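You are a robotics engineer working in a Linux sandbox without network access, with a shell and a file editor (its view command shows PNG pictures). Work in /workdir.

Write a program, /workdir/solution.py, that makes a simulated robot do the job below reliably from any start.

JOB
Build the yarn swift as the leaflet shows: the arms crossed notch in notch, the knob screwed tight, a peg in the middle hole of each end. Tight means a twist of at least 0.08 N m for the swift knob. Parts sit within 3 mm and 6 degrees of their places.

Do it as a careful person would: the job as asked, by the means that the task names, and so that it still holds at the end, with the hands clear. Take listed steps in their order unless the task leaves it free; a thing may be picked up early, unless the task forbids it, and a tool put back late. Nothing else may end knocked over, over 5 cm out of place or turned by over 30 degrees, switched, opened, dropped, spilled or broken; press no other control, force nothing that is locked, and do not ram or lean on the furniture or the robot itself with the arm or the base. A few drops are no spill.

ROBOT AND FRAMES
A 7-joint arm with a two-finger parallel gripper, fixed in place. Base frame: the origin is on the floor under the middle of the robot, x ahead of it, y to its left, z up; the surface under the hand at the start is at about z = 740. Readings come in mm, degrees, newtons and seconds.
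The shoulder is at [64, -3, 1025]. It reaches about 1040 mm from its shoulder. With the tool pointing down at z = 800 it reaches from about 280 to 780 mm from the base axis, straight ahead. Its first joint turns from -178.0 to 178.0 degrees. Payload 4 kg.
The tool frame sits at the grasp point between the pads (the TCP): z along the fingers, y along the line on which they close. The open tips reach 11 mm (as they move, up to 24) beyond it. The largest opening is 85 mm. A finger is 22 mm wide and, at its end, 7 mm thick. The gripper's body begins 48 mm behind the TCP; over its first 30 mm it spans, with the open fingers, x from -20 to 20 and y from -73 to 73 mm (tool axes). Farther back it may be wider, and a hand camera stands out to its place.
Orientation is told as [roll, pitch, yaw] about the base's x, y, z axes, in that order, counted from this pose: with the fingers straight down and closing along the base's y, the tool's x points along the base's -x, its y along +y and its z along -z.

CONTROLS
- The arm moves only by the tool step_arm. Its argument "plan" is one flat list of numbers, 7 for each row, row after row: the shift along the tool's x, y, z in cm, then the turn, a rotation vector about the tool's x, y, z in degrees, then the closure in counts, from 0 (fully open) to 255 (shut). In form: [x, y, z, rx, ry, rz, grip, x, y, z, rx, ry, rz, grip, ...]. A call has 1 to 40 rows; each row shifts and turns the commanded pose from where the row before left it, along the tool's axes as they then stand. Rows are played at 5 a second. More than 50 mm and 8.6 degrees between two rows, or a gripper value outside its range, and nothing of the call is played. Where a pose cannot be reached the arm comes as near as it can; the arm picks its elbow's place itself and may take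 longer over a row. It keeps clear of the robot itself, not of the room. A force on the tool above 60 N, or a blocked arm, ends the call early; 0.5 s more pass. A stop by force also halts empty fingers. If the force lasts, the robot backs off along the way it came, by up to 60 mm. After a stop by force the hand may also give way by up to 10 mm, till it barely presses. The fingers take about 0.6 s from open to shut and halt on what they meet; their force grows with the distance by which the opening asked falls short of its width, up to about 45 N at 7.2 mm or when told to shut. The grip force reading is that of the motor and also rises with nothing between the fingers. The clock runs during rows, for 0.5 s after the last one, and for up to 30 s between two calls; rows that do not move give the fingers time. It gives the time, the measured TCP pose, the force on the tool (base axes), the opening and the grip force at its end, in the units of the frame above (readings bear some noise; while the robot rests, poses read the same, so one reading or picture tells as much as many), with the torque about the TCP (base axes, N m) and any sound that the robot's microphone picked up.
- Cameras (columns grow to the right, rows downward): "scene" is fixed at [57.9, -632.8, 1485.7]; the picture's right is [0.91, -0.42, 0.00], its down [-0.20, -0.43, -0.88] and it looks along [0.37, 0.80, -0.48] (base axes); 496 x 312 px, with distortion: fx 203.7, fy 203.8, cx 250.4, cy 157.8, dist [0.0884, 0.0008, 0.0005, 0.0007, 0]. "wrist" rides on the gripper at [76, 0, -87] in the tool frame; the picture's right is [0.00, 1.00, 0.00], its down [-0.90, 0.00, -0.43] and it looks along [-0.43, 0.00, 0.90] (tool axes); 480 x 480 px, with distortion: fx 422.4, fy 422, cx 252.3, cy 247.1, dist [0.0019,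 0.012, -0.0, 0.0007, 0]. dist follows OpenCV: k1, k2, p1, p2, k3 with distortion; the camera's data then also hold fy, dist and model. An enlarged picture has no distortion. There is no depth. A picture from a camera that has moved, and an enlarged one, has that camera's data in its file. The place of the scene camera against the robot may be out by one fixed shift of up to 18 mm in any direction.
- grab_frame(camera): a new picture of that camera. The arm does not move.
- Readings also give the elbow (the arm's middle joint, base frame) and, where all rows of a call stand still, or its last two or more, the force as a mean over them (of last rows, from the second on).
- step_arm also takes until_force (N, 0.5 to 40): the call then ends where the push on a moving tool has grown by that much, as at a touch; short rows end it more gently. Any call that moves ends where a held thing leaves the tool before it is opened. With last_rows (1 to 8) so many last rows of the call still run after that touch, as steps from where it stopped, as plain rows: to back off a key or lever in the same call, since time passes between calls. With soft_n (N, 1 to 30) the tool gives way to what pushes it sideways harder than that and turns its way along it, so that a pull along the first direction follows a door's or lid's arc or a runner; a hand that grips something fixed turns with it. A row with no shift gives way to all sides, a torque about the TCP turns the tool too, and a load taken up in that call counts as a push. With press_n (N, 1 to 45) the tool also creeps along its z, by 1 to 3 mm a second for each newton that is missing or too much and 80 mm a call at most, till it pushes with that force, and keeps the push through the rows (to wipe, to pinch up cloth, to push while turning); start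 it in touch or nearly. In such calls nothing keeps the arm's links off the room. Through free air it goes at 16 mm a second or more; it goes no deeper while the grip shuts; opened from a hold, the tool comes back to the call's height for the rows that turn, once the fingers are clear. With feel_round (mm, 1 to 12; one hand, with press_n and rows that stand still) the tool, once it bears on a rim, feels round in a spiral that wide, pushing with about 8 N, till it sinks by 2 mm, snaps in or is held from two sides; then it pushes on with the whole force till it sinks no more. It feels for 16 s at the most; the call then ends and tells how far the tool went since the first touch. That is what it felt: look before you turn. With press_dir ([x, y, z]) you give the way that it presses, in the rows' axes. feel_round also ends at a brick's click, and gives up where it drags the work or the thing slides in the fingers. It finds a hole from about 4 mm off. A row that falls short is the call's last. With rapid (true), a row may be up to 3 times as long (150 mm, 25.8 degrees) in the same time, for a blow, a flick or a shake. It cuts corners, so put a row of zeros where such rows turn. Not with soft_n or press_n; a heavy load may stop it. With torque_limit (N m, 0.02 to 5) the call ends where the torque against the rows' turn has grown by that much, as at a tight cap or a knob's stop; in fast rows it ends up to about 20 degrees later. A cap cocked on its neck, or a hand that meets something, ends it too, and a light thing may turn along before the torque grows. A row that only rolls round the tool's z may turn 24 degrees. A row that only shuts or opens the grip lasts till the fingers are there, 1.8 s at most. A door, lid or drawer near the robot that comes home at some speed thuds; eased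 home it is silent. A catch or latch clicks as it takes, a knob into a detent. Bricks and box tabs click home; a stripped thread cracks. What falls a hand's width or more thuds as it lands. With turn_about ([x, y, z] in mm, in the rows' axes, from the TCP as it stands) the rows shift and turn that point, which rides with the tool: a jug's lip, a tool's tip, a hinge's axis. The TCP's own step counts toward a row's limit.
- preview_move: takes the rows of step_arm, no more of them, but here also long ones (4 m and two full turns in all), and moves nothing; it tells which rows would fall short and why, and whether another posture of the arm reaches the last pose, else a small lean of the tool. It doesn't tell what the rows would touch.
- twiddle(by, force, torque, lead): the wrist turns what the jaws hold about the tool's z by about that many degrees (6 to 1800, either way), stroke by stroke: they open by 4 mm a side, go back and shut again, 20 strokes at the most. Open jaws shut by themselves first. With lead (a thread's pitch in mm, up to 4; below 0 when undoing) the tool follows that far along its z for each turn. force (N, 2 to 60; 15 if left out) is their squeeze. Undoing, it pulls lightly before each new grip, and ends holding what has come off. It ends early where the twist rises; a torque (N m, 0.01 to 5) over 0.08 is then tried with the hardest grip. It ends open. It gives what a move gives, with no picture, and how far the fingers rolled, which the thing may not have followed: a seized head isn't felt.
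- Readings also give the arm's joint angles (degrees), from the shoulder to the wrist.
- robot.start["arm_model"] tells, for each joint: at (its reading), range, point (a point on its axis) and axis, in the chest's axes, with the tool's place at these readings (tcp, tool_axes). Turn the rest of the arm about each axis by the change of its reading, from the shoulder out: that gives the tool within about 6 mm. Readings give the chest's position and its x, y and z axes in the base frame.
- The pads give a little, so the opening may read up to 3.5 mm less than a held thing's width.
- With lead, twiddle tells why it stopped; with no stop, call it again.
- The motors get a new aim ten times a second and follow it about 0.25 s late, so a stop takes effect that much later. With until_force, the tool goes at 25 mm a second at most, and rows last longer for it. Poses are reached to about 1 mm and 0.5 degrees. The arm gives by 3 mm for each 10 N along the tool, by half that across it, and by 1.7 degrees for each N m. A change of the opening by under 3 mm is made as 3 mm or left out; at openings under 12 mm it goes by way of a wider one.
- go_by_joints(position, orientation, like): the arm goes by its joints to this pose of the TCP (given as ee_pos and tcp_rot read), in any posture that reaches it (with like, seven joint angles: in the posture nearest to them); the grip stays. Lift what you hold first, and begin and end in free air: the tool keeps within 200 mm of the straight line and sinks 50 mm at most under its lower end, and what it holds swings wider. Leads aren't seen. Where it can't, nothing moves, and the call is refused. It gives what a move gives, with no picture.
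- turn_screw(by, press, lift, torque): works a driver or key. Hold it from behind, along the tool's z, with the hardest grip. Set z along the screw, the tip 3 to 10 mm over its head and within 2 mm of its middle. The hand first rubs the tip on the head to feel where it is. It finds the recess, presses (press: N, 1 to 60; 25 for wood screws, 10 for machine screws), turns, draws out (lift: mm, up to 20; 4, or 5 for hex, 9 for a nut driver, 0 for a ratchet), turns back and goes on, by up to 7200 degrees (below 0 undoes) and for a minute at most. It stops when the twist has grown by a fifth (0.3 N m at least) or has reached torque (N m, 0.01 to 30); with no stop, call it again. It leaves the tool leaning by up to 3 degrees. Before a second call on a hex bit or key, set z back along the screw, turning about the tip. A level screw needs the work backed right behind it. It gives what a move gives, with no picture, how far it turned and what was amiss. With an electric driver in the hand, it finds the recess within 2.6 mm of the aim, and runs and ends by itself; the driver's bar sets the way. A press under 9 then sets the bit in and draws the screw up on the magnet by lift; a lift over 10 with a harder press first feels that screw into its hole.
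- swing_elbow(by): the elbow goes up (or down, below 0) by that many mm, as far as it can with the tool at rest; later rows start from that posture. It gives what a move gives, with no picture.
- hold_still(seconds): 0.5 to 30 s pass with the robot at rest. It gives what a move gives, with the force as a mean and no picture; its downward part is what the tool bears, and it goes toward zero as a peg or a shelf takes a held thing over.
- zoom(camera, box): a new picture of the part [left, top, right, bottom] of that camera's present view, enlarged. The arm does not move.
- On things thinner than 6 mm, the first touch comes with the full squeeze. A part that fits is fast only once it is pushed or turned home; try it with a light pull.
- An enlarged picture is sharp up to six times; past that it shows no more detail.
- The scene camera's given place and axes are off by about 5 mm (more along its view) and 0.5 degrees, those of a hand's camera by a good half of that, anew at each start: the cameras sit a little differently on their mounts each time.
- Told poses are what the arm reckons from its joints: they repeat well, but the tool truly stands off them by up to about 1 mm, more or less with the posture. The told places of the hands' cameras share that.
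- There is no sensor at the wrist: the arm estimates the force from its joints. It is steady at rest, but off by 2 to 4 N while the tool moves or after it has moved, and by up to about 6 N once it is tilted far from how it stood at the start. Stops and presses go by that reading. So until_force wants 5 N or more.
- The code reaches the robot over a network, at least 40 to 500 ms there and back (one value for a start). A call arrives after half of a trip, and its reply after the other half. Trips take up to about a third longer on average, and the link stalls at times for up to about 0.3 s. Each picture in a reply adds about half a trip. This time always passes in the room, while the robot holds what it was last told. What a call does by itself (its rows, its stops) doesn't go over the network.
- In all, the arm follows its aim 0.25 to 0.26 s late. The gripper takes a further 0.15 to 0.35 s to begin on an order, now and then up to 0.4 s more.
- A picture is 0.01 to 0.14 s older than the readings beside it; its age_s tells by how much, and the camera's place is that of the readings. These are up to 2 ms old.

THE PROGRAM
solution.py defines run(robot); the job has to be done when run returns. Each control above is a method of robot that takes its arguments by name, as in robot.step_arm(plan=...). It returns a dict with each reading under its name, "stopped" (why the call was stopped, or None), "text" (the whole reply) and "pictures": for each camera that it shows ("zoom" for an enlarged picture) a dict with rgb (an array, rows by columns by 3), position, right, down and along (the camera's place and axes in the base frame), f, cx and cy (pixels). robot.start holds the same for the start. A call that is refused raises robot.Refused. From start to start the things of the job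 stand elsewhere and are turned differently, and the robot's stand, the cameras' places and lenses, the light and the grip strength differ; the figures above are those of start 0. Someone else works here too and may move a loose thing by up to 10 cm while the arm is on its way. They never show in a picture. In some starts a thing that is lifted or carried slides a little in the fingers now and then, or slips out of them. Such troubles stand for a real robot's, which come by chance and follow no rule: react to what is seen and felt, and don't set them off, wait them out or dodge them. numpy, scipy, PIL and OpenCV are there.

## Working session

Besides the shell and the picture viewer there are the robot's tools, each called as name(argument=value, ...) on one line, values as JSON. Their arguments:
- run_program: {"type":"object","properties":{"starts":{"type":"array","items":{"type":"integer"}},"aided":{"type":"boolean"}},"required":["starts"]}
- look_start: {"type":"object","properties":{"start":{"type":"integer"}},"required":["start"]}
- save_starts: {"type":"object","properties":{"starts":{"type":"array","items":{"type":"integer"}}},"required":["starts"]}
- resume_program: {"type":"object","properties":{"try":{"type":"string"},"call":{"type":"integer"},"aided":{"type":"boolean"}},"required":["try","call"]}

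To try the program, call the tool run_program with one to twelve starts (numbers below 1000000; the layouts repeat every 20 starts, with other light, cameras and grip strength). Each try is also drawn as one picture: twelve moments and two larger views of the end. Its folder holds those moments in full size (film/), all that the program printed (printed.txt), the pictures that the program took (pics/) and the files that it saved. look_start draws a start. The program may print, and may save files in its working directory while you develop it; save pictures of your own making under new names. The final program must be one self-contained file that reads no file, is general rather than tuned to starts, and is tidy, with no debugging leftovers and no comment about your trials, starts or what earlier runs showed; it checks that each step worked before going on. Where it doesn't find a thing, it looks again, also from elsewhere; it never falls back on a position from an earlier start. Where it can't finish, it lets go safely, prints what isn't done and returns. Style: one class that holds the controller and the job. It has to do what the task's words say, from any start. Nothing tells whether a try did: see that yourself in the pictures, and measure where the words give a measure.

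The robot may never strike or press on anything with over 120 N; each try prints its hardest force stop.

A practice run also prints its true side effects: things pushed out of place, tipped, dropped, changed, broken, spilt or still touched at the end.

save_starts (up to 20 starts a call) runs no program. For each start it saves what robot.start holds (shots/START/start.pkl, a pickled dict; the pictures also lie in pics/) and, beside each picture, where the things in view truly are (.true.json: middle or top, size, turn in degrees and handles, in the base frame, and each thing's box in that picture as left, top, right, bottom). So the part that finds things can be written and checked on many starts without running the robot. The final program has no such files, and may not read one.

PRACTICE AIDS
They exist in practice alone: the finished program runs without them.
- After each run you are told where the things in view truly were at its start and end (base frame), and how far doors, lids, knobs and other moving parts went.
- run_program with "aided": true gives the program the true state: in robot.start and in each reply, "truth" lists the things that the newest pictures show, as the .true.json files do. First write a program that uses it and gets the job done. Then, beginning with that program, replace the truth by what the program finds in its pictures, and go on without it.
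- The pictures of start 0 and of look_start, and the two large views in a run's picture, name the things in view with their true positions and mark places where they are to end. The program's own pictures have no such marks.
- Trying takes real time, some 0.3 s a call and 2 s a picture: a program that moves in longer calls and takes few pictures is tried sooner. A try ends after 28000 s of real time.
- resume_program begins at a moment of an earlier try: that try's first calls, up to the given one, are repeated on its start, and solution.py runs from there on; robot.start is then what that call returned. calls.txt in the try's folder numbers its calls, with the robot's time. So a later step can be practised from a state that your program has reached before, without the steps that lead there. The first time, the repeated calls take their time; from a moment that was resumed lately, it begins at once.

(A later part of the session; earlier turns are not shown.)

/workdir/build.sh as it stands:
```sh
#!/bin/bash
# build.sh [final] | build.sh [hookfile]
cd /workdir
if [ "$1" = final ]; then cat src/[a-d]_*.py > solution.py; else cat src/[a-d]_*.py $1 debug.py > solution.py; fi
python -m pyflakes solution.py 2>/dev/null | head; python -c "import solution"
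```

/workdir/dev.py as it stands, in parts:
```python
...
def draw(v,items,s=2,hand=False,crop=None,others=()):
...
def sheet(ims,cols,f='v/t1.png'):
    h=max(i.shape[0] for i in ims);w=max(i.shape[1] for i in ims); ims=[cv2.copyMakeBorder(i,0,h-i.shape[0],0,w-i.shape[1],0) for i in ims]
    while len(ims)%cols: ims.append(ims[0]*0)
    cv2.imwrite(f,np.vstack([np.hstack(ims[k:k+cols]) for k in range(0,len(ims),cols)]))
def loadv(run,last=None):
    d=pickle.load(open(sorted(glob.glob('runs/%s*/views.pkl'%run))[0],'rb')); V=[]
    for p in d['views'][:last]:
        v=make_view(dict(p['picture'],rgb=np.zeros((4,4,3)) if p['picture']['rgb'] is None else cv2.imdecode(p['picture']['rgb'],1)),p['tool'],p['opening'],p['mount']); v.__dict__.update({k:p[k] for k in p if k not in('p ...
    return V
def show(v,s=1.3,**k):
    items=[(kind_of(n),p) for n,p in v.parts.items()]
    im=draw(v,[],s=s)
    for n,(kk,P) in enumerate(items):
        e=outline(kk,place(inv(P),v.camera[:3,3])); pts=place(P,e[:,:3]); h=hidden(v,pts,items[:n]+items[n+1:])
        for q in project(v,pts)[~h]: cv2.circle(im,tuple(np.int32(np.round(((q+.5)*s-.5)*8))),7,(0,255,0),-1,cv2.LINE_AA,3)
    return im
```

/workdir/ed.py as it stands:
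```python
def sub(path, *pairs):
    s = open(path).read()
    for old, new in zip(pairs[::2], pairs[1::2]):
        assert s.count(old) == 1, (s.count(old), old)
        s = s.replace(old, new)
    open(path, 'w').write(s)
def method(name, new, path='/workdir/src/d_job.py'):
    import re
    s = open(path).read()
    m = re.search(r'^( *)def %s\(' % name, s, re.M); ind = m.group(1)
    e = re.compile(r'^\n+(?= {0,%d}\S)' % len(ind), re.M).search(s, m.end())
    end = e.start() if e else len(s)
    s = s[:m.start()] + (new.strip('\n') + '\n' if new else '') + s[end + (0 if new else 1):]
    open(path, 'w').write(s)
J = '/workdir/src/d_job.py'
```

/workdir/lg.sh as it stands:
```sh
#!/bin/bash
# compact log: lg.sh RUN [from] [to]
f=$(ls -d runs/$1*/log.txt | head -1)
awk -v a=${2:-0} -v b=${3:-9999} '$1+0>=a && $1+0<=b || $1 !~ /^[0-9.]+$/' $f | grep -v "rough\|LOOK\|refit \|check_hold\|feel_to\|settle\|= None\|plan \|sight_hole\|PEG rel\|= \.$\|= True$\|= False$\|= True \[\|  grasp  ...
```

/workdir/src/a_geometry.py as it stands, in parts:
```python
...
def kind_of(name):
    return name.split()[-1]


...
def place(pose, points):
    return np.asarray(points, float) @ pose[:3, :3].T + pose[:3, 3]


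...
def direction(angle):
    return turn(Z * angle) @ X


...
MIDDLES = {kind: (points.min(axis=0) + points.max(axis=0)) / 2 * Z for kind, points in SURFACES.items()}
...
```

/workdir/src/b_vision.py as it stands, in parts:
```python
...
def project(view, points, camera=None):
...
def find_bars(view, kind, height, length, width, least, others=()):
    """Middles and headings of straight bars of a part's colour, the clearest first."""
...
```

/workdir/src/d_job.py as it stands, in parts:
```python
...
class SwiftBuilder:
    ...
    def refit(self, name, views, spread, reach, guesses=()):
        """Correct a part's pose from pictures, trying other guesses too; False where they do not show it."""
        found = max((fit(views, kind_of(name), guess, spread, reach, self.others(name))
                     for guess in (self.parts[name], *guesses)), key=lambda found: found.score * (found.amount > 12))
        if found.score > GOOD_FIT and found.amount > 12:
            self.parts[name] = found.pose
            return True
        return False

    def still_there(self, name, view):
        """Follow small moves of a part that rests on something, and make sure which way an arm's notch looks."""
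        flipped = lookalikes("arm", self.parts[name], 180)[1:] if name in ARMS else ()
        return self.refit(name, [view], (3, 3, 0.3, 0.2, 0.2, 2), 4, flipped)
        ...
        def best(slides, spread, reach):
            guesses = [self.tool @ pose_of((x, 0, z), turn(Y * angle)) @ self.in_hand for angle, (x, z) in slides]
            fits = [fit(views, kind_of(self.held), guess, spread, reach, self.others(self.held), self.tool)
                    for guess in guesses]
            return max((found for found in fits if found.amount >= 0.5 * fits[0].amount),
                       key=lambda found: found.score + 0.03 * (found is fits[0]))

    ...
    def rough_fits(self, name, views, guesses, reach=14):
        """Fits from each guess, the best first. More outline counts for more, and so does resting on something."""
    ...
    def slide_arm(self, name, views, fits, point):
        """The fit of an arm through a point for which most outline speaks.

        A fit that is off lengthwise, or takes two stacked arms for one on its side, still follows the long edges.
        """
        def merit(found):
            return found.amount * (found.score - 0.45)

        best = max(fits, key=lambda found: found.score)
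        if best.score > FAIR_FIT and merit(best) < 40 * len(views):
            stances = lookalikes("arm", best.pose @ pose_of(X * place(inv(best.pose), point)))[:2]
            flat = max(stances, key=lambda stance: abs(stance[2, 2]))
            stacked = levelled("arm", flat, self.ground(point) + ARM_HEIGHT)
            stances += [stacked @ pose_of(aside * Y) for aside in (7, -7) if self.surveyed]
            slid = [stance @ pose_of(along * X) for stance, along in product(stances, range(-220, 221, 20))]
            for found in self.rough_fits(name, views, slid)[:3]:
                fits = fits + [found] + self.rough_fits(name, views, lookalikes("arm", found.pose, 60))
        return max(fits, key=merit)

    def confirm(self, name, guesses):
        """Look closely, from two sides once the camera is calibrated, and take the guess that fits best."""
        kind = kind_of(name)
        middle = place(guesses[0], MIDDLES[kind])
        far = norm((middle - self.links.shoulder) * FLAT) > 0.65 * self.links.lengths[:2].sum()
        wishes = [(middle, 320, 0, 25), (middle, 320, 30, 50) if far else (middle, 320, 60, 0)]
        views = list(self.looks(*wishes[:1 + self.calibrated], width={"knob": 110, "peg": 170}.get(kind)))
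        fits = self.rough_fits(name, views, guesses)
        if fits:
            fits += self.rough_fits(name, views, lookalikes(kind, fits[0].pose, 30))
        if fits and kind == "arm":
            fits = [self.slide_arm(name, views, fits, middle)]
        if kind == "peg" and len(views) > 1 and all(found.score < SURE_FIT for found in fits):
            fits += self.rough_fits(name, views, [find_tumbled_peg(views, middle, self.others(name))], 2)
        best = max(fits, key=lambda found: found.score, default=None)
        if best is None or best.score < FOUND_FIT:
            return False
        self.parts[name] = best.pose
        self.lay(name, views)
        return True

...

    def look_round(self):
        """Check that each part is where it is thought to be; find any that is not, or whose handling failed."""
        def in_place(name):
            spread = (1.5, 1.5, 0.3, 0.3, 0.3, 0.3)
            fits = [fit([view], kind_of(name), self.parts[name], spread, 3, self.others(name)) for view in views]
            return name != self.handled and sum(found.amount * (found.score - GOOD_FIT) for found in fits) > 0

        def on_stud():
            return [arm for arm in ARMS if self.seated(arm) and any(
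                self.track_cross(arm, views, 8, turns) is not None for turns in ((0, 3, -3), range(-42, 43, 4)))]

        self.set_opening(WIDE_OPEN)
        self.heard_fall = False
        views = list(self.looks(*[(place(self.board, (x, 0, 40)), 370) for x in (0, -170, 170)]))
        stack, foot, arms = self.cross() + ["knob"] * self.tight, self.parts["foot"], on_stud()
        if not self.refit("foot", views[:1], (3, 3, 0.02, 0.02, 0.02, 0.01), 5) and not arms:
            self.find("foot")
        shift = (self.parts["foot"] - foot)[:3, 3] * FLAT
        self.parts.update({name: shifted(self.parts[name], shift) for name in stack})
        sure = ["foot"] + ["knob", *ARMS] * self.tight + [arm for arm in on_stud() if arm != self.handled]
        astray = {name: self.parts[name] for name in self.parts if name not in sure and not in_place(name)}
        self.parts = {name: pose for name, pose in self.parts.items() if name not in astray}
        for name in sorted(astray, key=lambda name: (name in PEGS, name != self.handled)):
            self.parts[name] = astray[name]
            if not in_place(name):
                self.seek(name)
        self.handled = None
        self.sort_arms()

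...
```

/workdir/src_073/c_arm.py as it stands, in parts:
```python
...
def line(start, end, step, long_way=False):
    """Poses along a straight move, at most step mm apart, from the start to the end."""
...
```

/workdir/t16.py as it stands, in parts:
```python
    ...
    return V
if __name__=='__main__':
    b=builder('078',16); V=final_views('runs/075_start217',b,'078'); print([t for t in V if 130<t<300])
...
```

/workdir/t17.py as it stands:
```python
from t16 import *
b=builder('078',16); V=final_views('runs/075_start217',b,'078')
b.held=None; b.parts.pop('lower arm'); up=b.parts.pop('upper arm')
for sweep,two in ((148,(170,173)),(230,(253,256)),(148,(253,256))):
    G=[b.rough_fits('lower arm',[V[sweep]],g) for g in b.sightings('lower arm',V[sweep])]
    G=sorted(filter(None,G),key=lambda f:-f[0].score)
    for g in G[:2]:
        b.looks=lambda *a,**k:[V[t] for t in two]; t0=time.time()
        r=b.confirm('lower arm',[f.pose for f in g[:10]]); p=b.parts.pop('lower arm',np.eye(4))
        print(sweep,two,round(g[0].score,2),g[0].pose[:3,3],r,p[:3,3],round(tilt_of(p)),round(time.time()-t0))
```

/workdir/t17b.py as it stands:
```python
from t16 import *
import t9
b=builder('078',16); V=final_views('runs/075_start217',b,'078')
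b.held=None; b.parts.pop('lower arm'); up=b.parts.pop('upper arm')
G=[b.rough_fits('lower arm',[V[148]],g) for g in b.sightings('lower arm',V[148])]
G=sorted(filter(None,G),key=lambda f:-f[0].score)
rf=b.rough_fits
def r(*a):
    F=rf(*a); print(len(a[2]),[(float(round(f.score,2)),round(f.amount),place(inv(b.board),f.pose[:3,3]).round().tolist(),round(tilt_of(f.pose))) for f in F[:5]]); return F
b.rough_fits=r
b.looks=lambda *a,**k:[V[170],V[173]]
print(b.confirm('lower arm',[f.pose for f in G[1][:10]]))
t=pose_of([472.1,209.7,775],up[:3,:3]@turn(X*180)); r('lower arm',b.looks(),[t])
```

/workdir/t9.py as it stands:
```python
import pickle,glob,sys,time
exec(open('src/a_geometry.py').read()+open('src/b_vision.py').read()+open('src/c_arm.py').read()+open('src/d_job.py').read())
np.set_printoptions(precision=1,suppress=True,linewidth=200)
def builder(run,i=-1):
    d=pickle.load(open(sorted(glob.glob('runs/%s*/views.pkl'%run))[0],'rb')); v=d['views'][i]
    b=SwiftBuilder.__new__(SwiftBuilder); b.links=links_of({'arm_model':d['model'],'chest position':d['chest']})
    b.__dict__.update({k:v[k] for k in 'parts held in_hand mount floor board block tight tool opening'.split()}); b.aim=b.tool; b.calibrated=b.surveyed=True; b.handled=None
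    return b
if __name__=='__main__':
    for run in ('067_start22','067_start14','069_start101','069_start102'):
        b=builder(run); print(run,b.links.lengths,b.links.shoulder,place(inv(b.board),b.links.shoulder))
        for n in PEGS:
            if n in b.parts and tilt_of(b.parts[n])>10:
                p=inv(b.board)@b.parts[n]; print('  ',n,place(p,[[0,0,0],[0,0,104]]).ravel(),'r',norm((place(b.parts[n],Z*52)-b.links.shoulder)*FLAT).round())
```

```bash
cd /workdir; cat > /tmp/e.py <<'EOF'
from ed import *
sub(J,'''        def merit(found):
            return found.amount * (found.score - 0.45)
''','''        def merit(found, par=0.45):
            return found.amount * (found.score - par)
''','''            for found in self.rough_fits(name, views, slid)[:3]:
''','''            for found in sorted(self.rough_fits(name, views, slid), key=lambda found: -merit(found, 0.3))[:4]:
''')
EOF
PYTHONPATH=. python /tmp/e.py; sed -i 's/\[V\[170\],V\[173\]\]/[V[253],V[256]]/' t17b.py; python t17b.py | cut -c1-260;  python t17.py
```

```text
10 [(0.42, 132, [-236.0, -103.0, 17.0], 24), (0.37, 178, [-189.0, -116.0, 13.0], 31), (0.36, 60, [-162.0, -118.0, 13.0], 94), (0.29, 174, [-189.0, -115.0, 6.0], 178), (0.28, 174, [-189.0, -116.0, 14.0], 3)]
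12 [(0.48, 132, [-235.0, -99.0, 15.0], 175), (0.48, 132, [-235.0, -99.0, 15.0], 5), (0.37, 133, [-234.0, -100.0, 16.0], 19), (0.37, 133, [-234.0, -100.0, 16.0], 161), (0.21, 130, [-230.0, -107.0, 17.0], 34)]
92 [(0.72, 92, [-306.0, -101.0, 26.0], 178), (0.72, 92, [-306.0, -101.0, 26.0], 178), (0.72, 92, [-306.0, -101.0, 26.0], 178), (0.72, 29, [-376.0, -101.0, 27.0], 178), (0.69, 92, [-306.0, -101.0, 22.0], 178)]
6 [(0.75, 208, [-5.0, -107.0, 25.0], 1), (0.67, 209, [-5.0, -107.0, 26.0], 179), (0.43, 214, [-5.0, -111.0, 21.0], 148), (0.26, 189, [-5.0, -110.0, 26.0], 49), (0.19, 181, [-4.0, -108.0, 26.0], 50)]
6 [(0.75, 208, [-5.0, -107.0, 25.0], 1), (0.67, 209, [-5.0, -107.0, 26.0], 179), (0.44, 214, [-5.0, -111.0, 21.0], 148), (0.26, 189, [-5.0, -110.0, 26.0], 49), (0.19, 181, [-4.0, -108.0, 26.0], 50)]
6 [(0.75, 208, [-5.0, -107.0, 25.0], 1), (0.67, 209, [-5.0, -107.0, 26.0], 179), (0.44, 213, [-5.0, -111.0, 21.0], 147), (0.26, 189, [-5.0, -110.0, 26.0], 49), (0.19, 181, [-4.0, -108.0, 26.0], 50)]
6 [(0.78, 92, [-306.0, -101.0, 25.0], 178), (0.78, 92, [-306.0, -101.0, 25.0], 2), (0.35, 88, [-313.0, -105.0, 29.0], 128), (0.35, 88, [-313.0, -105.0, 29.0], 52), (0.21, 73, [-306.0, -111.0, 26.0], 59)]
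True
1 [(0.75, 208, [-5.0, -107.0, 25.0], 1)]
148 (170, 173) 0.78 [339.8 378.5 777.4] False [0. 0. 0.] 0 24
148 (170, 173) 0.71 [333.7 333.2 762.2] True [472.  209.4 774.9] 2 19
230 (253, 256) 0.74 [347.3 370.6 762.5] False [0. 0. 0.] 0 22
230 (253, 256) 0.71 [333.8 333.5 762.3] True [472.1 209.7 774.7] 1 23
148 (253, 256) 0.78 [339.8 378.5 777.4] False [0. 0. 0.] 0 19
148 (253, 256) 0.71 [333.7 333.2 762.2] True [472.1 209.7 774.7] 1 20
```

```bash
cd /workdir; cat > /tmp/e.py <<'EOF'
from ed import *
sub(J,'''    def confirm(self, name, guesses):
''','''    def confirm(self, name, guesses, again=True):
''','''            return False
        self.parts[name] = best.pose
''','''            return False
        if again and norm(place(best.pose, MIDDLES[kind]) - middle) > 100:
            return self.confirm(name, [best.pose], again=False)
        self.parts[name] = best.pose
''')
EOF
PYTHONPATH=. python /tmp/e.py; ./build.sh h_armdrop.py
```

```text
(no output)
```

run_program(starts=[301,305,310,317], aided=true)

```text
start 301: the program ran to its end; ended at 566 s after 126 calls; force stops 0; side effects: none; picture: runs/079_start301/film.png
truly, at the start (base frame, mm): swift arm middle [395.0, 197.0, 758.0], turned -45.0 degrees; swift arm middle [436.0, 238.0, 758.0], turned -45.0 degrees; swift peg middle [296.0, 445.0, 802.0], turned -45.0 degrees; swift peg middle [254.0, 487.0, 802.0], turned -45.0 degrees; swift peg middle [346.0, 494.0, 802.0], turned -45.0 degrees; swift peg middle [303.0, 537.0, 802.0], turned -45.0 degrees; swift knob middle [620.0, 90.0, 762.0], turned 150.0 degrees; yarn swift project board middle [491.0, 293.0, 752.0], turned -45.0 degrees; swift foot middle [515.0, 317.0, 785.0], turned -45.0 degrees
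truly, at the end (base frame, mm): swift arm middle [453.0, 256.0, 758.0], turned -45.0 degrees; swift arm middle [434.0, 236.0, 758.0], turned -45.0 degrees; swift peg middle [296.0, 445.0, 802.0], turned -45.0 degrees; swift peg middle [254.0, 487.0, 802.0], turned -45.0 degrees; swift peg middle [346.0, 494.0, 802.0], turned -45.0 degrees; swift peg middle [303.0, 537.0, 802.0], turned -45.0 degrees; swift knob middle [620.0, 90.0, 762.0], turned 150.0 degrees; swift foot middle [515.0, 317.0, 785.0], turned -45.0 degrees; yarn swift project board middle [491.0, 293.0, 752.0], turned -45.0 degrees; yarn swift leaflet middle [714.0, 533.0, 873.0], turned -43.0 degrees
Trying again, as test drop.
Giving up, as the lower arm is out of the hand's reach.
Not done: the lower arm is not on the stud; the upper arm is not on the stud; the knob is not tight; no peg stands in 4 of the middle holes.

start 305: the program ran to its end; ended at 1506 s after 307 calls; force stops 0; side effects: none; picture: runs/079_start305/film.png
truly, at the start (base frame, mm): swift arm middle [466.0, 268.0, 758.0], turned -45.0 degrees; swift arm middle [506.0, 309.0, 758.0], turned -45.0 degrees; swift peg middle [367.0, 516.0, 802.0], turned -45.0 degrees; swift peg middle [324.0, 558.0, 802.0], turned -45.0 degrees; swift peg middle [416.0, 565.0, 802.0], turned -45.0 degrees; swift peg middle [374.0, 608.0, 802.0], turned -45.0 degrees; swift knob middle [797.0, 313.0, 762.0], turned 57.0 degrees
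truly, at the end (base frame, mm): swift arm middle [560.0, 299.0, 762.0], turned -46.0 degrees; swift arm middle [506.0, 308.0, 758.0], turned -45.0 degrees; swift peg middle [367.0, 516.0, 802.0], turned -45.0 degrees; swift peg middle [324.0, 558.0, 802.0], turned -45.0 degrees; swift peg middle [416.0, 565.0, 802.0], turned -45.0 degrees; swift peg middle [374.0, 608.0, 802.0], turned -45.0 degrees; swift knob middle [798.0, 313.0, 762.0], turned 57.0 degrees; yarn swift project board middle [561.0, 364.0, 752.0], turned -45.0 degrees; swift foot middle [586.0, 388.0, 785.0], turned -45.0 degrees
Trying again, as test drop.
CRASH

start 310: the program ran to its end; ended at 1507 s after 405 calls; force stops 0; side effects: none; picture: runs/079_start310/film.png
truly, at the start (base frame, mm): swift arm middle [395.0, 127.0, 758.0], turned -45.0 degrees; swift arm middle [436.0, 167.0, 758.0], turned -45.0 degrees; swift peg middle [296.0, 374.0, 802.0], turned -45.0 degrees; swift peg middle [254.0, 417.0, 802.0], turned -45.0 degrees; swift peg middle [346.0, 424.0, 802.0], turned -45.0 degrees; swift peg middle [303.0, 466.0, 802.0], turned -45.0 degrees; swift knob middle [646.0, 65.0, 762.0], turned -87.0 degrees
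truly, at the end (base frame, mm): swift arm middle [454.0, 186.0, 758.0], turned -45.0 degrees; swift arm middle [471.0, 205.0, 771.0], turned -45.0 degrees; swift peg middle [296.0, 374.0, 802.0], turned -45.0 degrees; swift peg middle [254.0, 417.0, 802.0], turned -45.0 degrees; swift peg middle [346.0, 424.0, 802.0], turned -45.0 degrees; swift peg middle [303.0, 466.0, 802.0], turned -45.0 degrees; swift knob middle [643.0, 226.0, 762.0], turned -57.0 degrees; yarn swift project board middle [491.0, 222.0, 752.0], turned -45.0 degrees; yarn swift leaflet middle [640.0, 518.0, 873.0], turned -36.0 degrees; swift foot middle [515.0, 247.0, 785.0], turned -45.0 degrees
Trying again, as test drop.
Trying again, as the lower arm could not be gripped.
Trying again, as test drop.
CRASH

start 317: the program ran to its end; ended at 1176 s after 427 calls; force stops 0; side effects: none; picture: runs/079_start317/film.png
truly, at the start (base frame, mm): swift arm middle [431.0, 162.0, 758.0], turned -45.0 degrees; swift arm middle [471.0, 202.0, 758.0], turned -45.0 degrees; swift peg middle [331.0, 410.0, 802.0], turned -45.0 degrees; swift peg middle [289.0, 452.0, 802.0], turned -45.0 degrees; swift peg middle [381.0, 459.0, 802.0], turned -45.0 degrees; swift peg middle [339.0, 501.0, 802.0], turned -45.0 degrees; swift knob middle [793.0, 45.0, 762.0], turned -39.0 degrees; yarn swift project board middle [526.0, 258.0, 752.0], turned -45.0 degrees; swift foot middle [551.0, 282.0, 785.0], turned -45.0 degrees
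truly, at the end (base frame, mm): swift arm middle [615.0, 212.0, 768.0], turned -128.0 degrees; swift arm middle [585.0, 287.0, 799.0], turned 47.0 degrees; swift peg middle [331.0, 410.0, 802.0], turned -45.0 degrees; swift peg middle [289.0, 452.0, 802.0], turned -45.0 degrees; swift peg middle [381.0, 459.0, 802.0], turned -45.0 degrees; swift peg middle [339.0, 501.0, 802.0], turned -45.0 degrees; swift knob middle [793.0, 45.0, 762.0], turned -39.0 degrees; yarn swift project board middle [526.0, 258.0, 752.0], turned -45.0 degrees; swift foot middle [586.0, 287.0, 785.0], turned -48.0 degrees
Trying again, as test drop.
Trying again, as test drop.
Trying again, as the lower arm slipped out of the fingers.
Trying again, as the upper arm slipped out of the fingers.
Trying again, as test drop.
Giving up, as the foot is nowhere to be seen.
Not done: the lower arm is not on the stud; the upper arm is not on the stud; the knob is not tight; no peg stands in 4 of the middle holes.
```

```bash
cd /workdir; cat > lg2.sh <<'EOF'
#!/bin/bash
# very compact log: lg2.sh RUN from to
f=$(ls -d runs/$1*/log.txt | head -1)
awk -v a=${2:-0} -v b=${3:-9999} '$1+0>=a && $1+0<=b' $f | sed 's/  */ /g' | python3 -c "
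import sys,re
prev=''
for l in sys.stdin:
    w=l.split()
    if len(w)<2: continue
    if w[1] in 'find uncover tip drag shove park DROP STOP !! look_round fit_arm turn_cross put_down roll_peg fit_knob fit_peg'.split():
        if 'changed by as much' in l and '$4'!='v': continue
        print(l.strip()[:130])
    elif w[1]=='=' and len(w)>3 and w[2]=='True' and w[3]=='sc' and prev=='cf': print(' ',re.sub(r' ax ',' ',l.strip())[len(w[0])+8:150])
    if w[1]=='confirm': prev='cf'
    elif w[1] in ('find','plan','look_round','release','take','uncover','park','tip'): prev=''
" | uniq
EOF
chmod +x lg2.sh; ./lg2.sh 079_start301 100; echo; ./lg2.sh 079_start305 100 | head -70
```

```text
106.4 fit_arm lower arm
135.9 DROP lower arm [ -0.28 -45.1 101.29] 0.03922782172003281
137.3 !! fit_arm RuntimeError('test drop')
147.6 look_round
158.0 find lower arm
  sc 0.43 n 223 [452.36 255.3 758.62] [ -4.31 -4.76 -56.94] h 134.9 err [-0.6 -0.7 0.6] tilt 180 yaw -45.0
526.4 fit_arm lower arm
526.4 tip lower arm
526.4 park lower arm
526.4 roll_peg lower arm
526.4 uncover lower arm
526.4 park upper arm
526.4 drag upper arm .
526.4 shove upper arm .
526.4 !! uncover LookupError("the lower arm is out of the hand's reach") Traceback (most recent call last):

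109.5 find lower arm
  sc 0.76 n 282 [507.66 308.51 756.08] [ -0. 0. -57.3] h 134.8 err [ 1.7 -0.5 -1.9] tilt 180 yaw -45.0
140.1 find upper arm
  sc 0.84 n 284 [466.96 268.76 756.08] [ 0. -0. 57.3] h 134.8 err [ 1. 0.8 -1.9] tilt 0 yaw -45.0
476.2 find knob .
  sc 0.89 n 120 [798.32 312.32 747.07] [-0. -0. 57.3] h 0.5 err [ 1.3 -0.7 -1.9] tilt 0 yaw 57.0
492.0 fit_arm lower arm
522.1 DROP lower arm [ 0.09 -44.88 100.7 ] 0.08934988133648858
523.6 !! fit_arm RuntimeError('test drop')
534.2 look_round
545.6 find lower arm
  sc 0.63 n 80 [531.37 331.12 762.48] [-41.38 -39.56 -2.51] h 133.7 err [0.4 0.1 0.5] tilt 90 yaw -46.0
841.7 find fourth peg
  sc 0.79 n 274 [324.97 558.43 750.6 ] [ 0.21 -0.59 57.3 ] h 3.4 err [ 1.2 -0.1 0.6] tilt 0 yaw -45.0
892.6 fit_arm lower arm
892.6 tip lower arm
892.6 park lower arm
892.6 roll_peg lower arm
892.6 uncover lower arm
892.6 park upper arm
892.6 drag upper arm .
892.6 shove lower arm .
933.7 look_round
946.6 find lower arm
1505.7 !! unwind SystemError('too long') Traceback (most recent call last):
```

```bash
cd /workdir; awk '$1+0<200' runs/079_start305/log.txt | sed 's/  */ /g; s/ ax / /' | grep -v "refit [a-z]* \?[a-z]* \. \." | cut -c1-125 | head -90
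```

```text
 0.0 unwind
 9.0 survey
 9.0 find foot
 12.0 LOOK 0 <571.5 353.1 1098.5|-145.2 25.0 -0.1> 
 12.0 rough foot 1 0.93 0.93 0.20 0.18 [584.42 389.35 748.26] [-0.19 -0.33 57.3 ] h -0.0
 12.0 confirm foot .
 15.8 LOOK 1 <561.3 369.8 994.0|-143.2 24.9 -0.2> 
 15.8 rough foot 1 0.94 0.94 0.17 0.16 [584.23 389.7 747.69] [ 0.14 -0.76 57.29] h -0.0
 15.8 rough foot 1 0.94 [584.2 389.74 747.64] [ 0.2 -0.81 57.29] h -0.0
 15.8 = True sc 0.88 n 176 [584.3 389.33 749. ] [-0. -0. 57.3] h 0.0 err [-1.7 1.3 -0. ] tilt 0 yaw -45.0
 15.8 = True sc 0.88 n 176 [584.3 389.33 749. ] [-0. -0. 57.3] h 0.0 err [-1.7 1.3 -0. ] tilt 0 yaw -45.0
 15.8 find lower arm .
 19.8 LOOK 2 <506.0 329.2 1098.5|-143.2 24.8 -0.2> 
 19.8 rough lower arm 1 0.32 0.29 0.28 0.25 [288.17 416.19 753.26] [ 41.25 -38.92 8.18] h 46.4
 19.8 rough lower arm 1 0.36 0.32 0.32 0.31 [372.68 486.3 761.17] [-1.95 1.41 57.25] h 59.9
 19.8 rough lower arm 1 0.45 0.45 0.45 0.42 [374.21 440.25 758.56] [ -1.49 -1.27 -57.27] h 134.6
 19.8 rough lower arm 1 0.40 0.38 0.36 0.32 [558.56 609.21 764.72] [41. 39.37 -7.23] h 134.1
 19.8 confirm lower arm .
 33.0 LOOK 3 <358.3 415.2 968.1|-125.8 25.0 0.2> 
 33.0 rough lower arm 1 0.34 0.34 0.33 0.31 [341.33 471.8 752.87] [ 1.16 -3.4 -57.19] h 134.7
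 33.0 rough lower arm 1 0.38 0.37 0.31 0.30 [341.85 470.67 746.17] [ 3.7 -5.26 -56.94] h 134.9
 33.0 rough lower arm 1 0.91 0.91 0.50 0.50 [503.41 308.41 769.55] [ 3.65 -5.12 -56.95] h 134.9
 33.0 rough lower arm 1 0.95 0.95 0.37 0.35 [503.46 308.35 768.3 ] [ 3.33 -4.73 -57.01] h 134.8
 33.0 rough lower arm 1 0.95 0.95 0.37 0.35 [503.42 308.42 769.52] [ 3.7 -5.06 -56.96] h 134.9
 33.0 rough lower arm 1 0.52 0.50 0.36 0.33 [292.9 519.92 738.33] [ 3.41 -4.45 -57.02] h 134.9
 33.0 rough lower arm 1 0.52 0.49 0.36 0.33 [292.9 519.92 738.26] [ 3.45 -4.46 -57.02] h 134.9
 33.0 confirm lower arm .
 42.5 LOOK 4 <479.9 290.1 978.0|-145.3 25.1 0.0> 
 42.5 rough lower arm 1 0.93 [504.33 309.56 755.78] [ 0.25 0.01 -57.3 ] h 134.8
 42.5 rough lower arm 1 0.94 0.93 0.93 0.93 [503.94 309.08 755.37] [ -4.09 -4.1 -57.01] h 134.9
 42.5 = True sc 0.83 n 156 [504.84 309.05 758. ] [-0. 0. 57.3] h 134.9 err [-1.2 0.1 -0. ] tilt 180 yaw -45.0
 42.5 = True sc 0.83 n 156 [504.84 309.05 758. ] [-0. 0. 57.3] h 134.9 err [-1.2 0.1 -0. ] tilt 180 yaw -45.0
 42.5 = True sc 0.83 n 156 [504.84 309.05 758. ] [-0. 0. 57.3] h 134.9 err [-1.2 0.1 -0. ] tilt 180 yaw -45.0
 42.5 find upper arm .
 47.0 LOOK 5 <505.5 329.0 1098.5|-143.6 25.2 0.0> 
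 47.0 rough upper arm 1 0.40 0.40 0.39 0.39 [302.45 426.47 759.65] [ 7.37 7.96 -56.26] h 43.1
 47.0 rough upper arm 1 0.32 0.32 0.31 0.31 [335.7 394.79 764.7 ] [-28.46 13.28 47.93] h 57.1
 47.0 rough upper arm 1 0.36 0.36 0.35 0.32 [445.14 713.34 757.53] [ 0.59 -0.77 -57.29] h 135.0
 47.0 rough upper arm 1 0.38 0.34 0.34 0.34 [257.51 468.38 755.76] [ 10.43 -30.88 47.13] h 22.2
 47.0 confirm upper arm .
 61.7 LOOK 6 <288.9 399.0 968.8|-119.6 25.1 0.2> 
 61.7 rough upper arm 1 0.27 0.24 0.21 0.20 [322.67 457.09 763.8 ] [ 27.5 -19.22 46.45] h 46.3
 61.7 rough upper arm 1 0.31 0.30 0.28 0.28 [325.77 453.37 763.99] [-36.21 34.74 -27.67] h 43.6
 61.7 = False sc 0.31 n 141
 61.7 confirm upper arm .
 66.1 LOOK 7 <247.2 439.2 965.5|-112.9 24.8 0.0> 
 66.1 rough upper arm 1 0.20 0.15 0.14 0.13 [347.22 509.09 763.01] [ 21.41 -26.55 46.05] h 28.7
 66.1 rough upper arm 1 0.27 0.23 0.23 0.22 [345.65 510.27 760.07] [-28.69 42.07 -26.27] h 27.7
 66.1 = False sc 0.27 n 144
 66.1 confirm upper arm .
 72.0 LOOK 8 <431.4 686.1 966.9|-118.0 25.2 -0.0> 
 72.0 rough upper arm 1 0.31 0.18 0.18 0.18 [562.61 603.26 766.41] [25.86 36.1 36.21] h 138.2
 72.0 rough upper arm 1 0.44 0.44 0.42 0.38 [552.64 592.58 766.31] [-40.19 -36.46 18.41] h 134.9
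 72.0 rough upper arm 1 0.73 0.72 0.46 0.42 [571.71 573.17 771.71] [-38.08 -38.27 19.21] h 134.9
 72.0 rough upper arm 1 0.38 0.38 0.30 0.30 [570. 571.49 771.98] [30.24 29. 39.09] h 135.0
 72.0 rough upper arm 1 0.80 0.79 0.39 0.39 [571.42 573.19 768.99] [ 37.44 38.24 -20.46] h 134.9
 72.0 rough upper arm 1 0.50 0.37 0.22 0.19 [539.4 605.9 763.15] [-40.34 -36.4 18.19] h 134.8
 72.0 rough upper arm 1 0.45 0.39 0.31 0.28 [552.48 592.8 766.09] [-40.32 -36.51 18. ] h 134.8
 72.0 confirm upper arm .
 81.0 LOOK 9 <552.7 549.7 978.8|-131.7 25.1 -0.1> 
 81.0 rough upper arm 1 0.25 [566.9 577.81 768.99] [ 37.68 38.24 -20.04] h 134.9
 81.0 rough upper arm 1 0.35 0.34 0.30 0.27 [568.42 573. 768.15] [-16.83 -16.17 -52.33] h 134.8
 81.0 rough upper arm 1 0.38 0.35 0.35 0.34 [574.24 566.95 767.62] [-25.52 -17.97 -48.05] h 135.0
 81.0 rough upper arm 1 0.65 0.47 0.40 0.36 [578.28 571.01 767.64] [-40.24 -40.7 2.76] h 135.0
 81.0 rough upper arm 1 0.46 0.43 0.39 0.34 [586.12 564.49 767.64] [40.63 40.37 1.62] h 134.9
 81.0 rough upper arm 1 0.67 0.60 0.39 0.35 [561.37 588.2 765.78] [-40.37 -40.58 2.52] h 135.0
 81.0 rough upper arm 1 0.44 0.39 0.35 0.32 [536.59 614.22 769.84] [40.63 40.38 1.61] h 134.9
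 81.0 = True sc 0.44 n 59 [561.37 588.2 765.78] [-40.37 -40.58 2.52] h 135.0 err [ 55.4 279.2 7.8] tilt 180 yaw -45.0
 81.0 = True sc 0.44 n 59 [561.37 588.2 765.78] [-40.37 -40.58 2.52] h 135.0 err [ 55.4 279.2 7.8] tilt 180 yaw -45.0
 81.0 calibrate_camera
 89.6 LOOK 10 <551.7 467.5 976.7|-136.3 25.0 0.0> 
 95.8 LOOK 11 <501.9 533.9 919.1|-31.4 -11.7 0.1> 
 105.5 LOOK 12 <571.7 485.6 880.7|-136.3 11.9 0.0> 
 109.5 LOOK 13 <583.5 485.1 939.2|168.7 12.1 0.0> 
 109.5 = True sc 0.82 n 571 [586.82 388.74 746.83] [-0. -0. 57.3] h 0.0 err [ 0.8 0.7 -2.2] tilt 0 yaw -45.0
 109.5 = True sc 0.08 n 115 [508.32 308.99 755.83] [ 0. -0. -57.3] h 134.7 err [ 2.3 -0. -2.2] tilt 180 yaw -45.0
 109.5 = False sc 0.14 n 428 [561.37 588.2 759.83] [-40.41 -40.62 -0. ] h 135.1 err [ 55.4 279.2 1.8] tilt 180 yaw -45.0
 109.5 = True sc 0.83 n 570 [586.66 388.12 747.01] [-0. 0. 57.3] h 0.0 err [ 0.7 0.1 -2. ] tilt 0 yaw -45.0
 109.5 = True sc 0.35 n 128 [507.15 308.77 756.01] [ 0. -0. -57.3] h 134.6 err [ 1.1 -0.2 -2. ] tilt 180 yaw -45.0
 109.5 = False sc 0.14 n 428 [561.37 588.2 760.01] [-40.41 -40.62 -0. ] h 135.1 err [ 55.4 279.2 2. ] tilt 180 yaw -45.0
 109.5 = True sc 0.84 n 570 [586.73 388. 747.07] [-0. 0. 57.3] h 0.0 err [ 0.7 0. -1.9] tilt 0 yaw -45.0
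 109.5 = True sc 0.35 n 126 [506.94 308.7 756.07] [ 0. -0. -57.3] h 134.7 err [ 0.9 -0.3 -1.9] tilt 180 yaw -45.0
 109.5 = False sc 0.14 n 428 [561.37 588.2 760.07] [-40.41 -40.62 -0. ] h 135.1 err [ 55.4 279.2 2.1] tilt 180 yaw -45.0
 109.5 find lower arm
 121.8 LOOK 14 <479.6 292.4 1096.4|-145.5 24.9 0.1> 
 121.8 rough lower arm 1 0.46 0.46 0.39 0.32 [505.54 644.56 756.81] [-2.3 0.34 57.25] h 46.0
 121.8 rough lower arm 1 0.33 0.32 0.31 0.29 [532.23 596.78 756.01] [ -2.73 1.97 -57.2 ] h 29.7
 121.8 rough lower arm 1 0.32 0.32 0.30 0.30 [315.51 379.37 748.73] [-4.31 -2.77 57.07] h 60.5
 121.8 rough lower arm 1 0.93 0.93 0.93 0.92 [508.19 308.93 756.77] [ 4.39 4.22 56.98] h 134.8
 121.8 rough lower arm 1 0.93 [508.62 309.34 757.06] [ -0.05 0.13 -57.3 ] h 134.8
```

```bash
cd /workdir; cat > t18.py <<'EOF'
from dev import *
def bars_im(v,s=0.95):
    im=draw(v,[],s=s); others=[(kind_of(n),p) for n,p in v.parts.items()]
    for k,(m,a) in enumerate(find_bars(v,'arm',v.floor+15,400,26,0.08,others)):
        q=np.int32(project(v,np.array([m-200*direction(a),m,m+200*direction(a)]))*s)
        cv2.line(im,tuple(q[0]),tuple(q[2]),(0,255,0),1); cv2.putText(im,str(k),tuple(q[1]),0,0.8,(0,0,255),2)
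    return im
if __name__=='__main__':
    V=loadv('079_start305',15); W=loadv('079_start301')
    L=[l.split() for l in open('runs/079_start301/log.txt')]
    i0=next(k for k,l in enumerate(L) if l[1:3]==['find','lower'] and float(l[0])>150); n=int(next(l for l in L[i0:] if l[1]=='LOOK')[2]); print(n)
    sheet([bars_im(V[2]),bars_im(V[5]),show(V[10],s=0.95),bars_im(V[14]),bars_im(W[n]),draw(W[n+1],[],s=.95),draw(W[-2],[],s=.95),show(W[-1],s=.95)],4)
EOF
python t18.py
```

```text
22
```

View /workdir/v/t1.png

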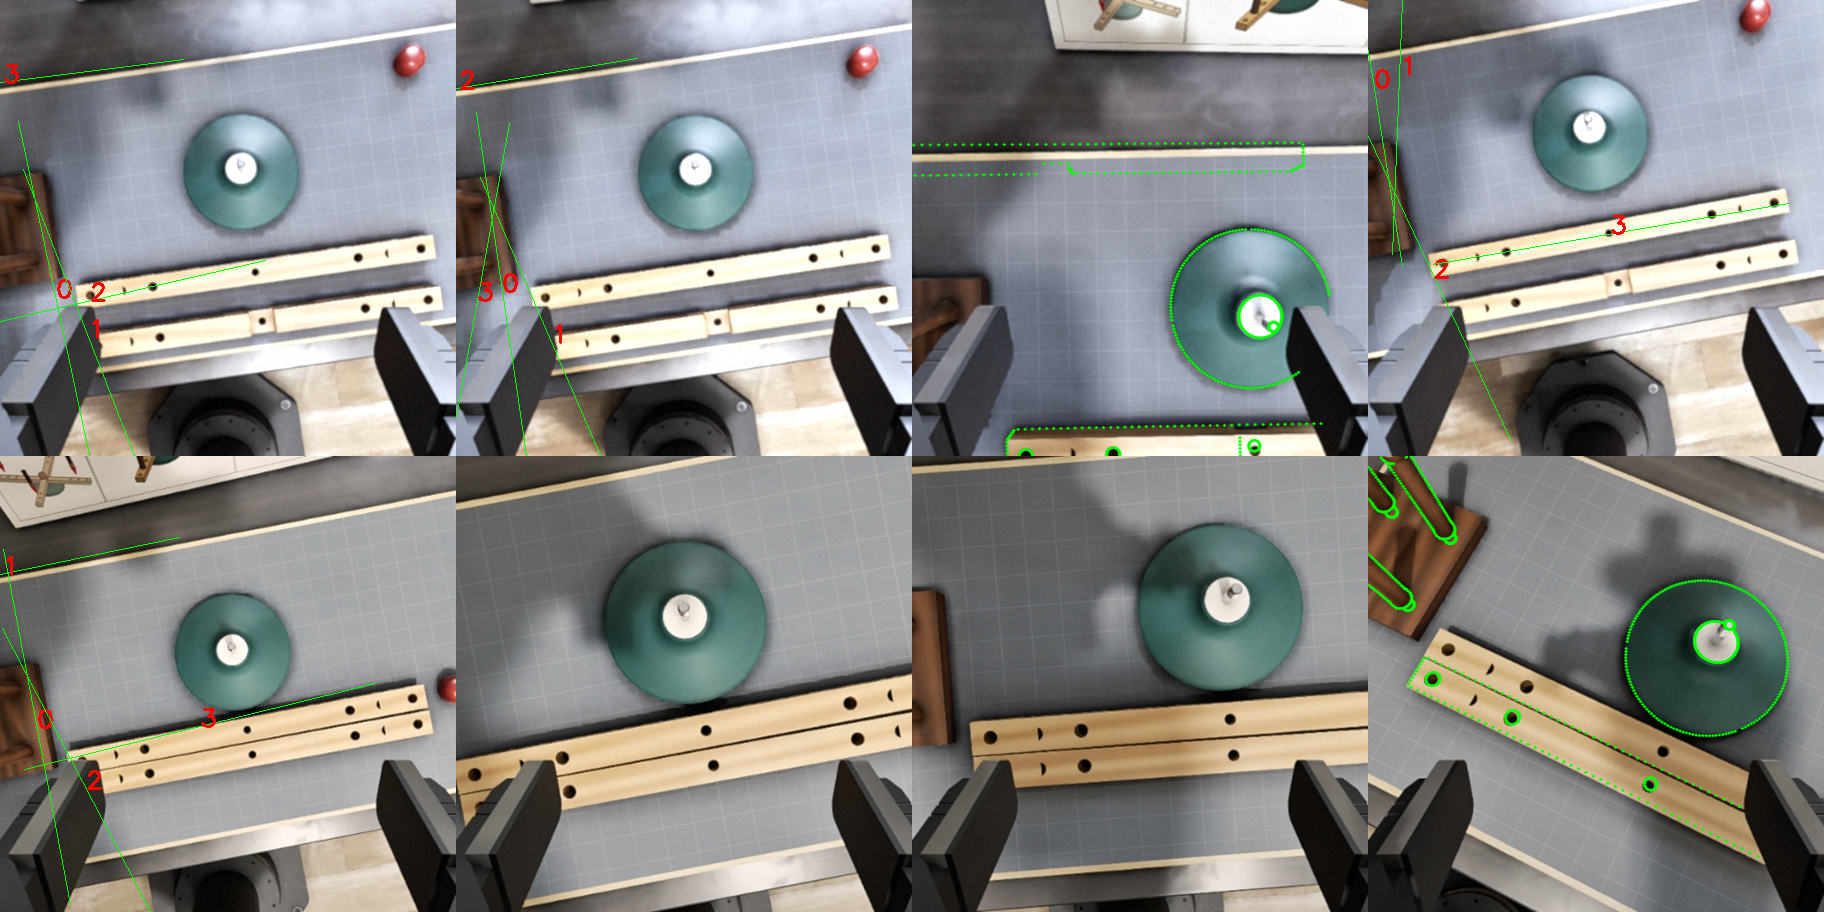

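```bash
cd /workdir; ./lg2.sh 079_start310 100 | cut -c1-120 | head -50; echo; ./lg2.sh 079_start317 100 | cut -c1-120 | head -75
```

```text
107.7 park knob
132.1 put_down
150.4 fit_arm lower arm
172.6 DROP lower arm [ -0.29 -44.97 100.43] 0.038485105678944365
174.1 !! fit_arm RuntimeError('test drop')
183.3 look_round
194.0 find lower arm
  sc 0.92 n 240 [453.47 186.01 758.25] [ 0. -0. -57.3] h 135.0 err [-0.5 0. 0.2] tilt 180 yaw -45.0
225.5 fit_arm lower arm
225.5 tip lower arm
225.5 park lower arm
225.5 roll_peg lower arm
225.5 uncover lower arm
225.5 park upper arm
225.5 drag lower arm .
225.5 shove lower arm .
267.4 look_round
280.6 find lower arm
  sc 0.98 n 214 [464.84 136.14 758.22] [ -1.71 -1.57 -57.25] h 135.2 err [-0.2 -0.9 0.2] tilt 180 yaw -45.0
308.1 tip lower arm
308.1 park lower arm
308.1 roll_peg lower arm
308.1 uncover lower arm
308.1 park upper arm
308.1 drag lower arm .
355.4 !! grasp RuntimeError('the lower arm could not be gripped')
367.6 look_round
378.2 find lower arm
  sc 0.98 n 226 [465.28 136.7 757.93] [ 1.77 1.63 -57.25] h 135.3 err [ 0.3 -0.3 -0.1] tilt 180 yaw -45.0
404.8 fit_arm lower arm
404.8 tip lower arm
404.8 park lower arm
404.8 roll_peg lower arm
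404.8 uncover lower arm
404.8 park upper arm
404.8 drag lower arm .
447.5 look_round
463.5 find lower arm
  sc 0.96 n 260 [438.08 109.01 758.24] [ -0. 0. -57.3] h 135.0 err [0.1 0. 0.2] tilt 180 yaw -45.0
493.1 tip lower arm
493.1 park lower arm
493.1 roll_peg lower arm
493.1 uncover lower arm
493.1 park upper arm
493.1 drag lower arm .
551.5 look_round
566.7 find lower arm
  sc 0.94 n 272 [409.78 80.77 758.25] [ 0. -0. -57.3] h 135.0 err [-0.2 -0.2 0.3] tilt 180 yaw -45.0
594.2 tip lower arm
640.5 tip lower arm

115.1 DROP lower arm [ -0.2 -45.21 101.09] -0.027149437697119083
116.7 !! fit_arm RuntimeError('test drop')
124.2 look_round
133.1 find lower arm
  sc 0.94 n 227 [488.65 222.52 758.96] [ 2.39 2.2 -57.21] h 135.5 err [-0.4 1.5 1. ] tilt 180 yaw -45.0
159.0 fit_arm lower arm
159.0 tip lower arm
159.0 park lower arm
159.0 roll_peg lower arm
159.0 uncover lower arm
159.0 park upper arm
159.0 drag lower arm .
159.0 shove lower arm .
197.9 look_round
209.0 find lower arm
  sc 0.93 n 264 [440.51 230.94 758.51] [ -1.68 -1.73 -57.25] h 135.6 err [-0.5 0.9 0.5] tilt 180 yaw -45.0
241.3 tip lower arm
241.3 park lower arm
241.3 roll_peg lower arm
241.3 uncover lower arm
241.3 park upper arm
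241.3 drag lower arm .
241.3 shove lower arm .
241.3 shove upper arm .
241.3 shove lower arm .
289.4 look_round
300.6 find lower arm
  sc 0.87 n 299 [411.43 259.19 758.7 ] [ 0.01 -0.01 -57.3 ] h 135.6 err [-0.6 0.2 0.7] tilt 180 yaw -45.0
331.5 tip lower arm
331.5 park lower arm
331.5 roll_peg lower arm
331.5 uncover lower arm
331.5 park upper arm
331.5 drag lower arm .
331.5 shove lower arm .
331.5 shove upper arm .
331.5 shove lower arm .
377.0 look_round
388.2 find lower arm
  sc 0.88 n 292 [382.21 287.29 758.42] [ -1.49 -1.63 -57.26] h 135.6 err [-0.8 0.3 0.4] tilt 180 yaw -45.0
420.0 tip lower arm
420.0 park lower arm
420.0 roll_peg lower arm
420.0 uncover lower arm
420.0 park upper arm
420.0 drag lower arm .
420.0 drag upper arm .
476.8 look_round
490.2 find upper arm
  sc 0.83 n 263 [517.3 194.22 758.71] [ 0. -0. -57.3] h 135.6 err [0.3 1.2 0.7] tilt 180 yaw -45.0
519.5 tip lower arm
519.5 park lower arm
567.5 put_down
602.6 find lower arm
  sc 0.86 n 296 [483.86 145.4 758.7 ] [ -0. 0. -57.3] h 135.7 err [-0.1 0.4 0.7] tilt 180 yaw -45.0
631.8 tip lower arm
669.8 tip lower arm
717.3 DROP lower arm [ -0.17 -45.65 101.53] 0.12439184190509422
718.3 !! fit_arm RuntimeError('test drop')
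725.9 look_round
734.8 find lower arm
  sc 0.88 n 272 [514.84 248.4 774.56] [-7.69 -7.31 56.31] h 135.4 err [-0.2 0.4 1.6] tilt 10 yaw -45.0
765.1 fit_arm lower arm
789.8 STOP stopped in row 7: the held thing left the tool None [489.5, 267.3, 822.2] [0.7, -0.4, -1.1]
789.8 !! feel_to RuntimeError('the lower arm slipped out of the fingers')
798.0 look_round
806.9 find lower arm
  sc 0.88 n 270 [511.95 244.11 773.17] [-7.31 -7.16 56.38] h 137.8 err [-0.1 1.1 1.2] tilt 10 yaw -43.0
835.3 fit_arm lower arm
893.9 fit_arm upper arm
912.7 STOP stopped in row 7: the held thing left the tool None [540.8, 171.3, 800.8] [-1.2, -0.3, -2.5]
913.6 !! feel_to RuntimeError('the upper arm slipped out of the fingers')
924.8 look_round
933.8 find upper arm
  sc 0.90 n 262 [518.13 193.48 758.71] [ 0. 0. -57.3] h 136.3 err [-0.9 1.5 0.7] tilt 180 yaw -44.0
```

```bash
cd /workdir; python - <<'EOF'
import glob,re
for f in sorted(glob.glob('runs/0[3-7]*/log.txt')):
    L=open(f).read().split('\n'); lift=None; n=0
    for i,l in enumerate(L):
        w=l.split()
        if len(w)>1 and w[1]=='lift': lift=float(w[0]); n+=1
        if len(w)>1 and w[1] in('grasp',): part=' '.join(w[2:4]).rstrip(' .')
        if 'held thing left' in l and lift: print(f[5:-8],part,'lift#',n,'dt %.0f'%(float(w[0])-lift),re.search(r'\[.*?\]',l).group(0),end=' | ')
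EOF
```

```text
031_start3 lower arm lift# 1 dt 4 [446.7, 345.9, 829.6] | 031_start7 lower arm lift# 1 dt 4 [495.3, 146.2, 816.1] | 036_start3 upper arm lift# 2 dt 2 [458.0, 356.3, 801.3] | 036_start3 upper arm lift# 9 dt 5 [487.9, 429.7, 841.0] | 039_start7 second peg lift# 7 dt 9 [502.6, 201.2, 896.1] | 051_start17 lower arm lift# 2 dt 6 [496.7, 273.9, 872.2] | 054_start17 lower arm lift# 1 dt 4 [622.1, 89.1, 855.7] | 057_start15 lower arm lift# 1 dt 2 [337.1, 184.9, 806.3] | 059_start15 upper arm lift# 1 dt 156 [409.1, 167.3, 787.3] | 059_start15 upper arm lift# 1 dt 165 [-0.2, 0.7, 1.0] | 069_start102 lower arm lift# 2 dt 5 [383.0, 301.3, 823.7] | 072_start105 third peg lift# 5 dt 5 [534.6, 535.1, 881.4] | 072_start105 fourth peg lift# 10 dt 80 [600.7, 241.0, 872.4] | 073_start1 first peg lift# 6 dt 1 [536.7, 538.1, 782.3] | 073_start5 lower arm lift# 1 dt 2 [443.2, 291.1, 805.8] | 078_start217 lower arm lift# 1 dt 2 [408.4, 184.8, 806.0] | 079_start317 lower arm lift# 4 dt 2 [489.5, 267.3, 822.2] | 079_start317 upper arm lift# 6 dt 2 [540.8, 171.3, 800.8] | 
```

```bash
cd /workdir; ./lg2.sh 079_start310 640 | cut -c1-120 | grep -v "park\|roll_peg" | head -40; echo; ./lg.sh 079_start317 935 1030 | cut -c1-130 | head -30; sed -i 's|    V=loadv(.079_start305.*|    pass|' t18.py; cat > /tmp/v.py <<'EOF'
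from dev import *
import sys
def at(V,t): return min(V,key=lambda v:abs(v.clock-t))
V=loadv('079_start317'); W=loadv('079_start310'); U=loadv('079_start305')
sheet([show(at(V,t),s=.8) for t in (965,990,1000,1015)]+[draw(at(W,t),[],s=.8) for t in (350,1100,1500)]+[draw(at(U,t),[],s=.8) for t in (960,)],4)
EOF
PYTHONPATH=. python /tmp/v.py
```

```text
640.5 tip lower arm
673.4 tip lower arm
721.8 DROP lower arm [ -0.07 -45.24 100.8 ] -0.12911203083842793
723.3 !! fit_arm RuntimeError('test drop')
732.2 look_round
742.8 find lower arm
1506.7 !! confirm SystemError('too long') Traceback (most recent call last):

 965.2 = True sc 0.90 n 262 [518.13 193.48 758.71] [ 0. 0. -57.3] h136.3 err [-0.9 1.5 0.7] tilt 180 yaw -44.0
 965.2 = True sc 0.90 n 262 [518.13 193.48 758.71] [ 0. 0. -57.3] h136.3 err [-0.9 1.5 0.7] tilt 180 yaw -44.0
 965.2 fit_arm upper arm
 976.4 = True sc 0.72 n 90 [518.4 192.89 758.65] [ -0.05 0.05 -57.3 ] h136.2 err [-0.6 0.9 0.7] tilt 180 yaw -44.0
 980.0 = True sc 0.63 n 52 [518.44 193.08 758.69] [ -0.05 0.05 -57.3 ] h136.2 err [-0.6 1.1 0.7] tilt 180 yaw -44.0
 986.1 in hand [33.21 -0.14 17.23] [ 0.12 -0.35 57.3 ] sc 0.84 w 26.0 err [-0.3 0.6 0.7] tilt 180 yaw -44.0
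 992.1 DROP upper arm [ 44.91 -3.13 101.21] -85.07027496938801
 993.3 !! fit_arm RuntimeError('test drop') 
 993.3 let_go
 999.2 look_round
1008.2 = False sc 0.20 n 83 [550.35 283.05 749.71] [ 0. -0.01 57.3 ] h0.0 err [-35.6 -4. 0.7] tilt 0 yaw -48.0
1008.2 find foot
1023.3 = False sc 0.62 n 200Traceback (most recent call last):
  File "/tmp/v.py", line 1, in <module>
    from dev import *
  File "/workdir/dev.py", line 2, in <module>
    exec(open('src/a_geometry.py').read()+open('src/b_vision.py').read())
    ~~~~^^^^^^^^^^^^^^^^^^^^^^^^^^^^^^^^^^^^^^^^^^^^^^^^^^^^^^^^^^^^^^^^^
  File "<string>", line 10, in <module>
ModuleNotFoundError: No module named 'cv2'
```

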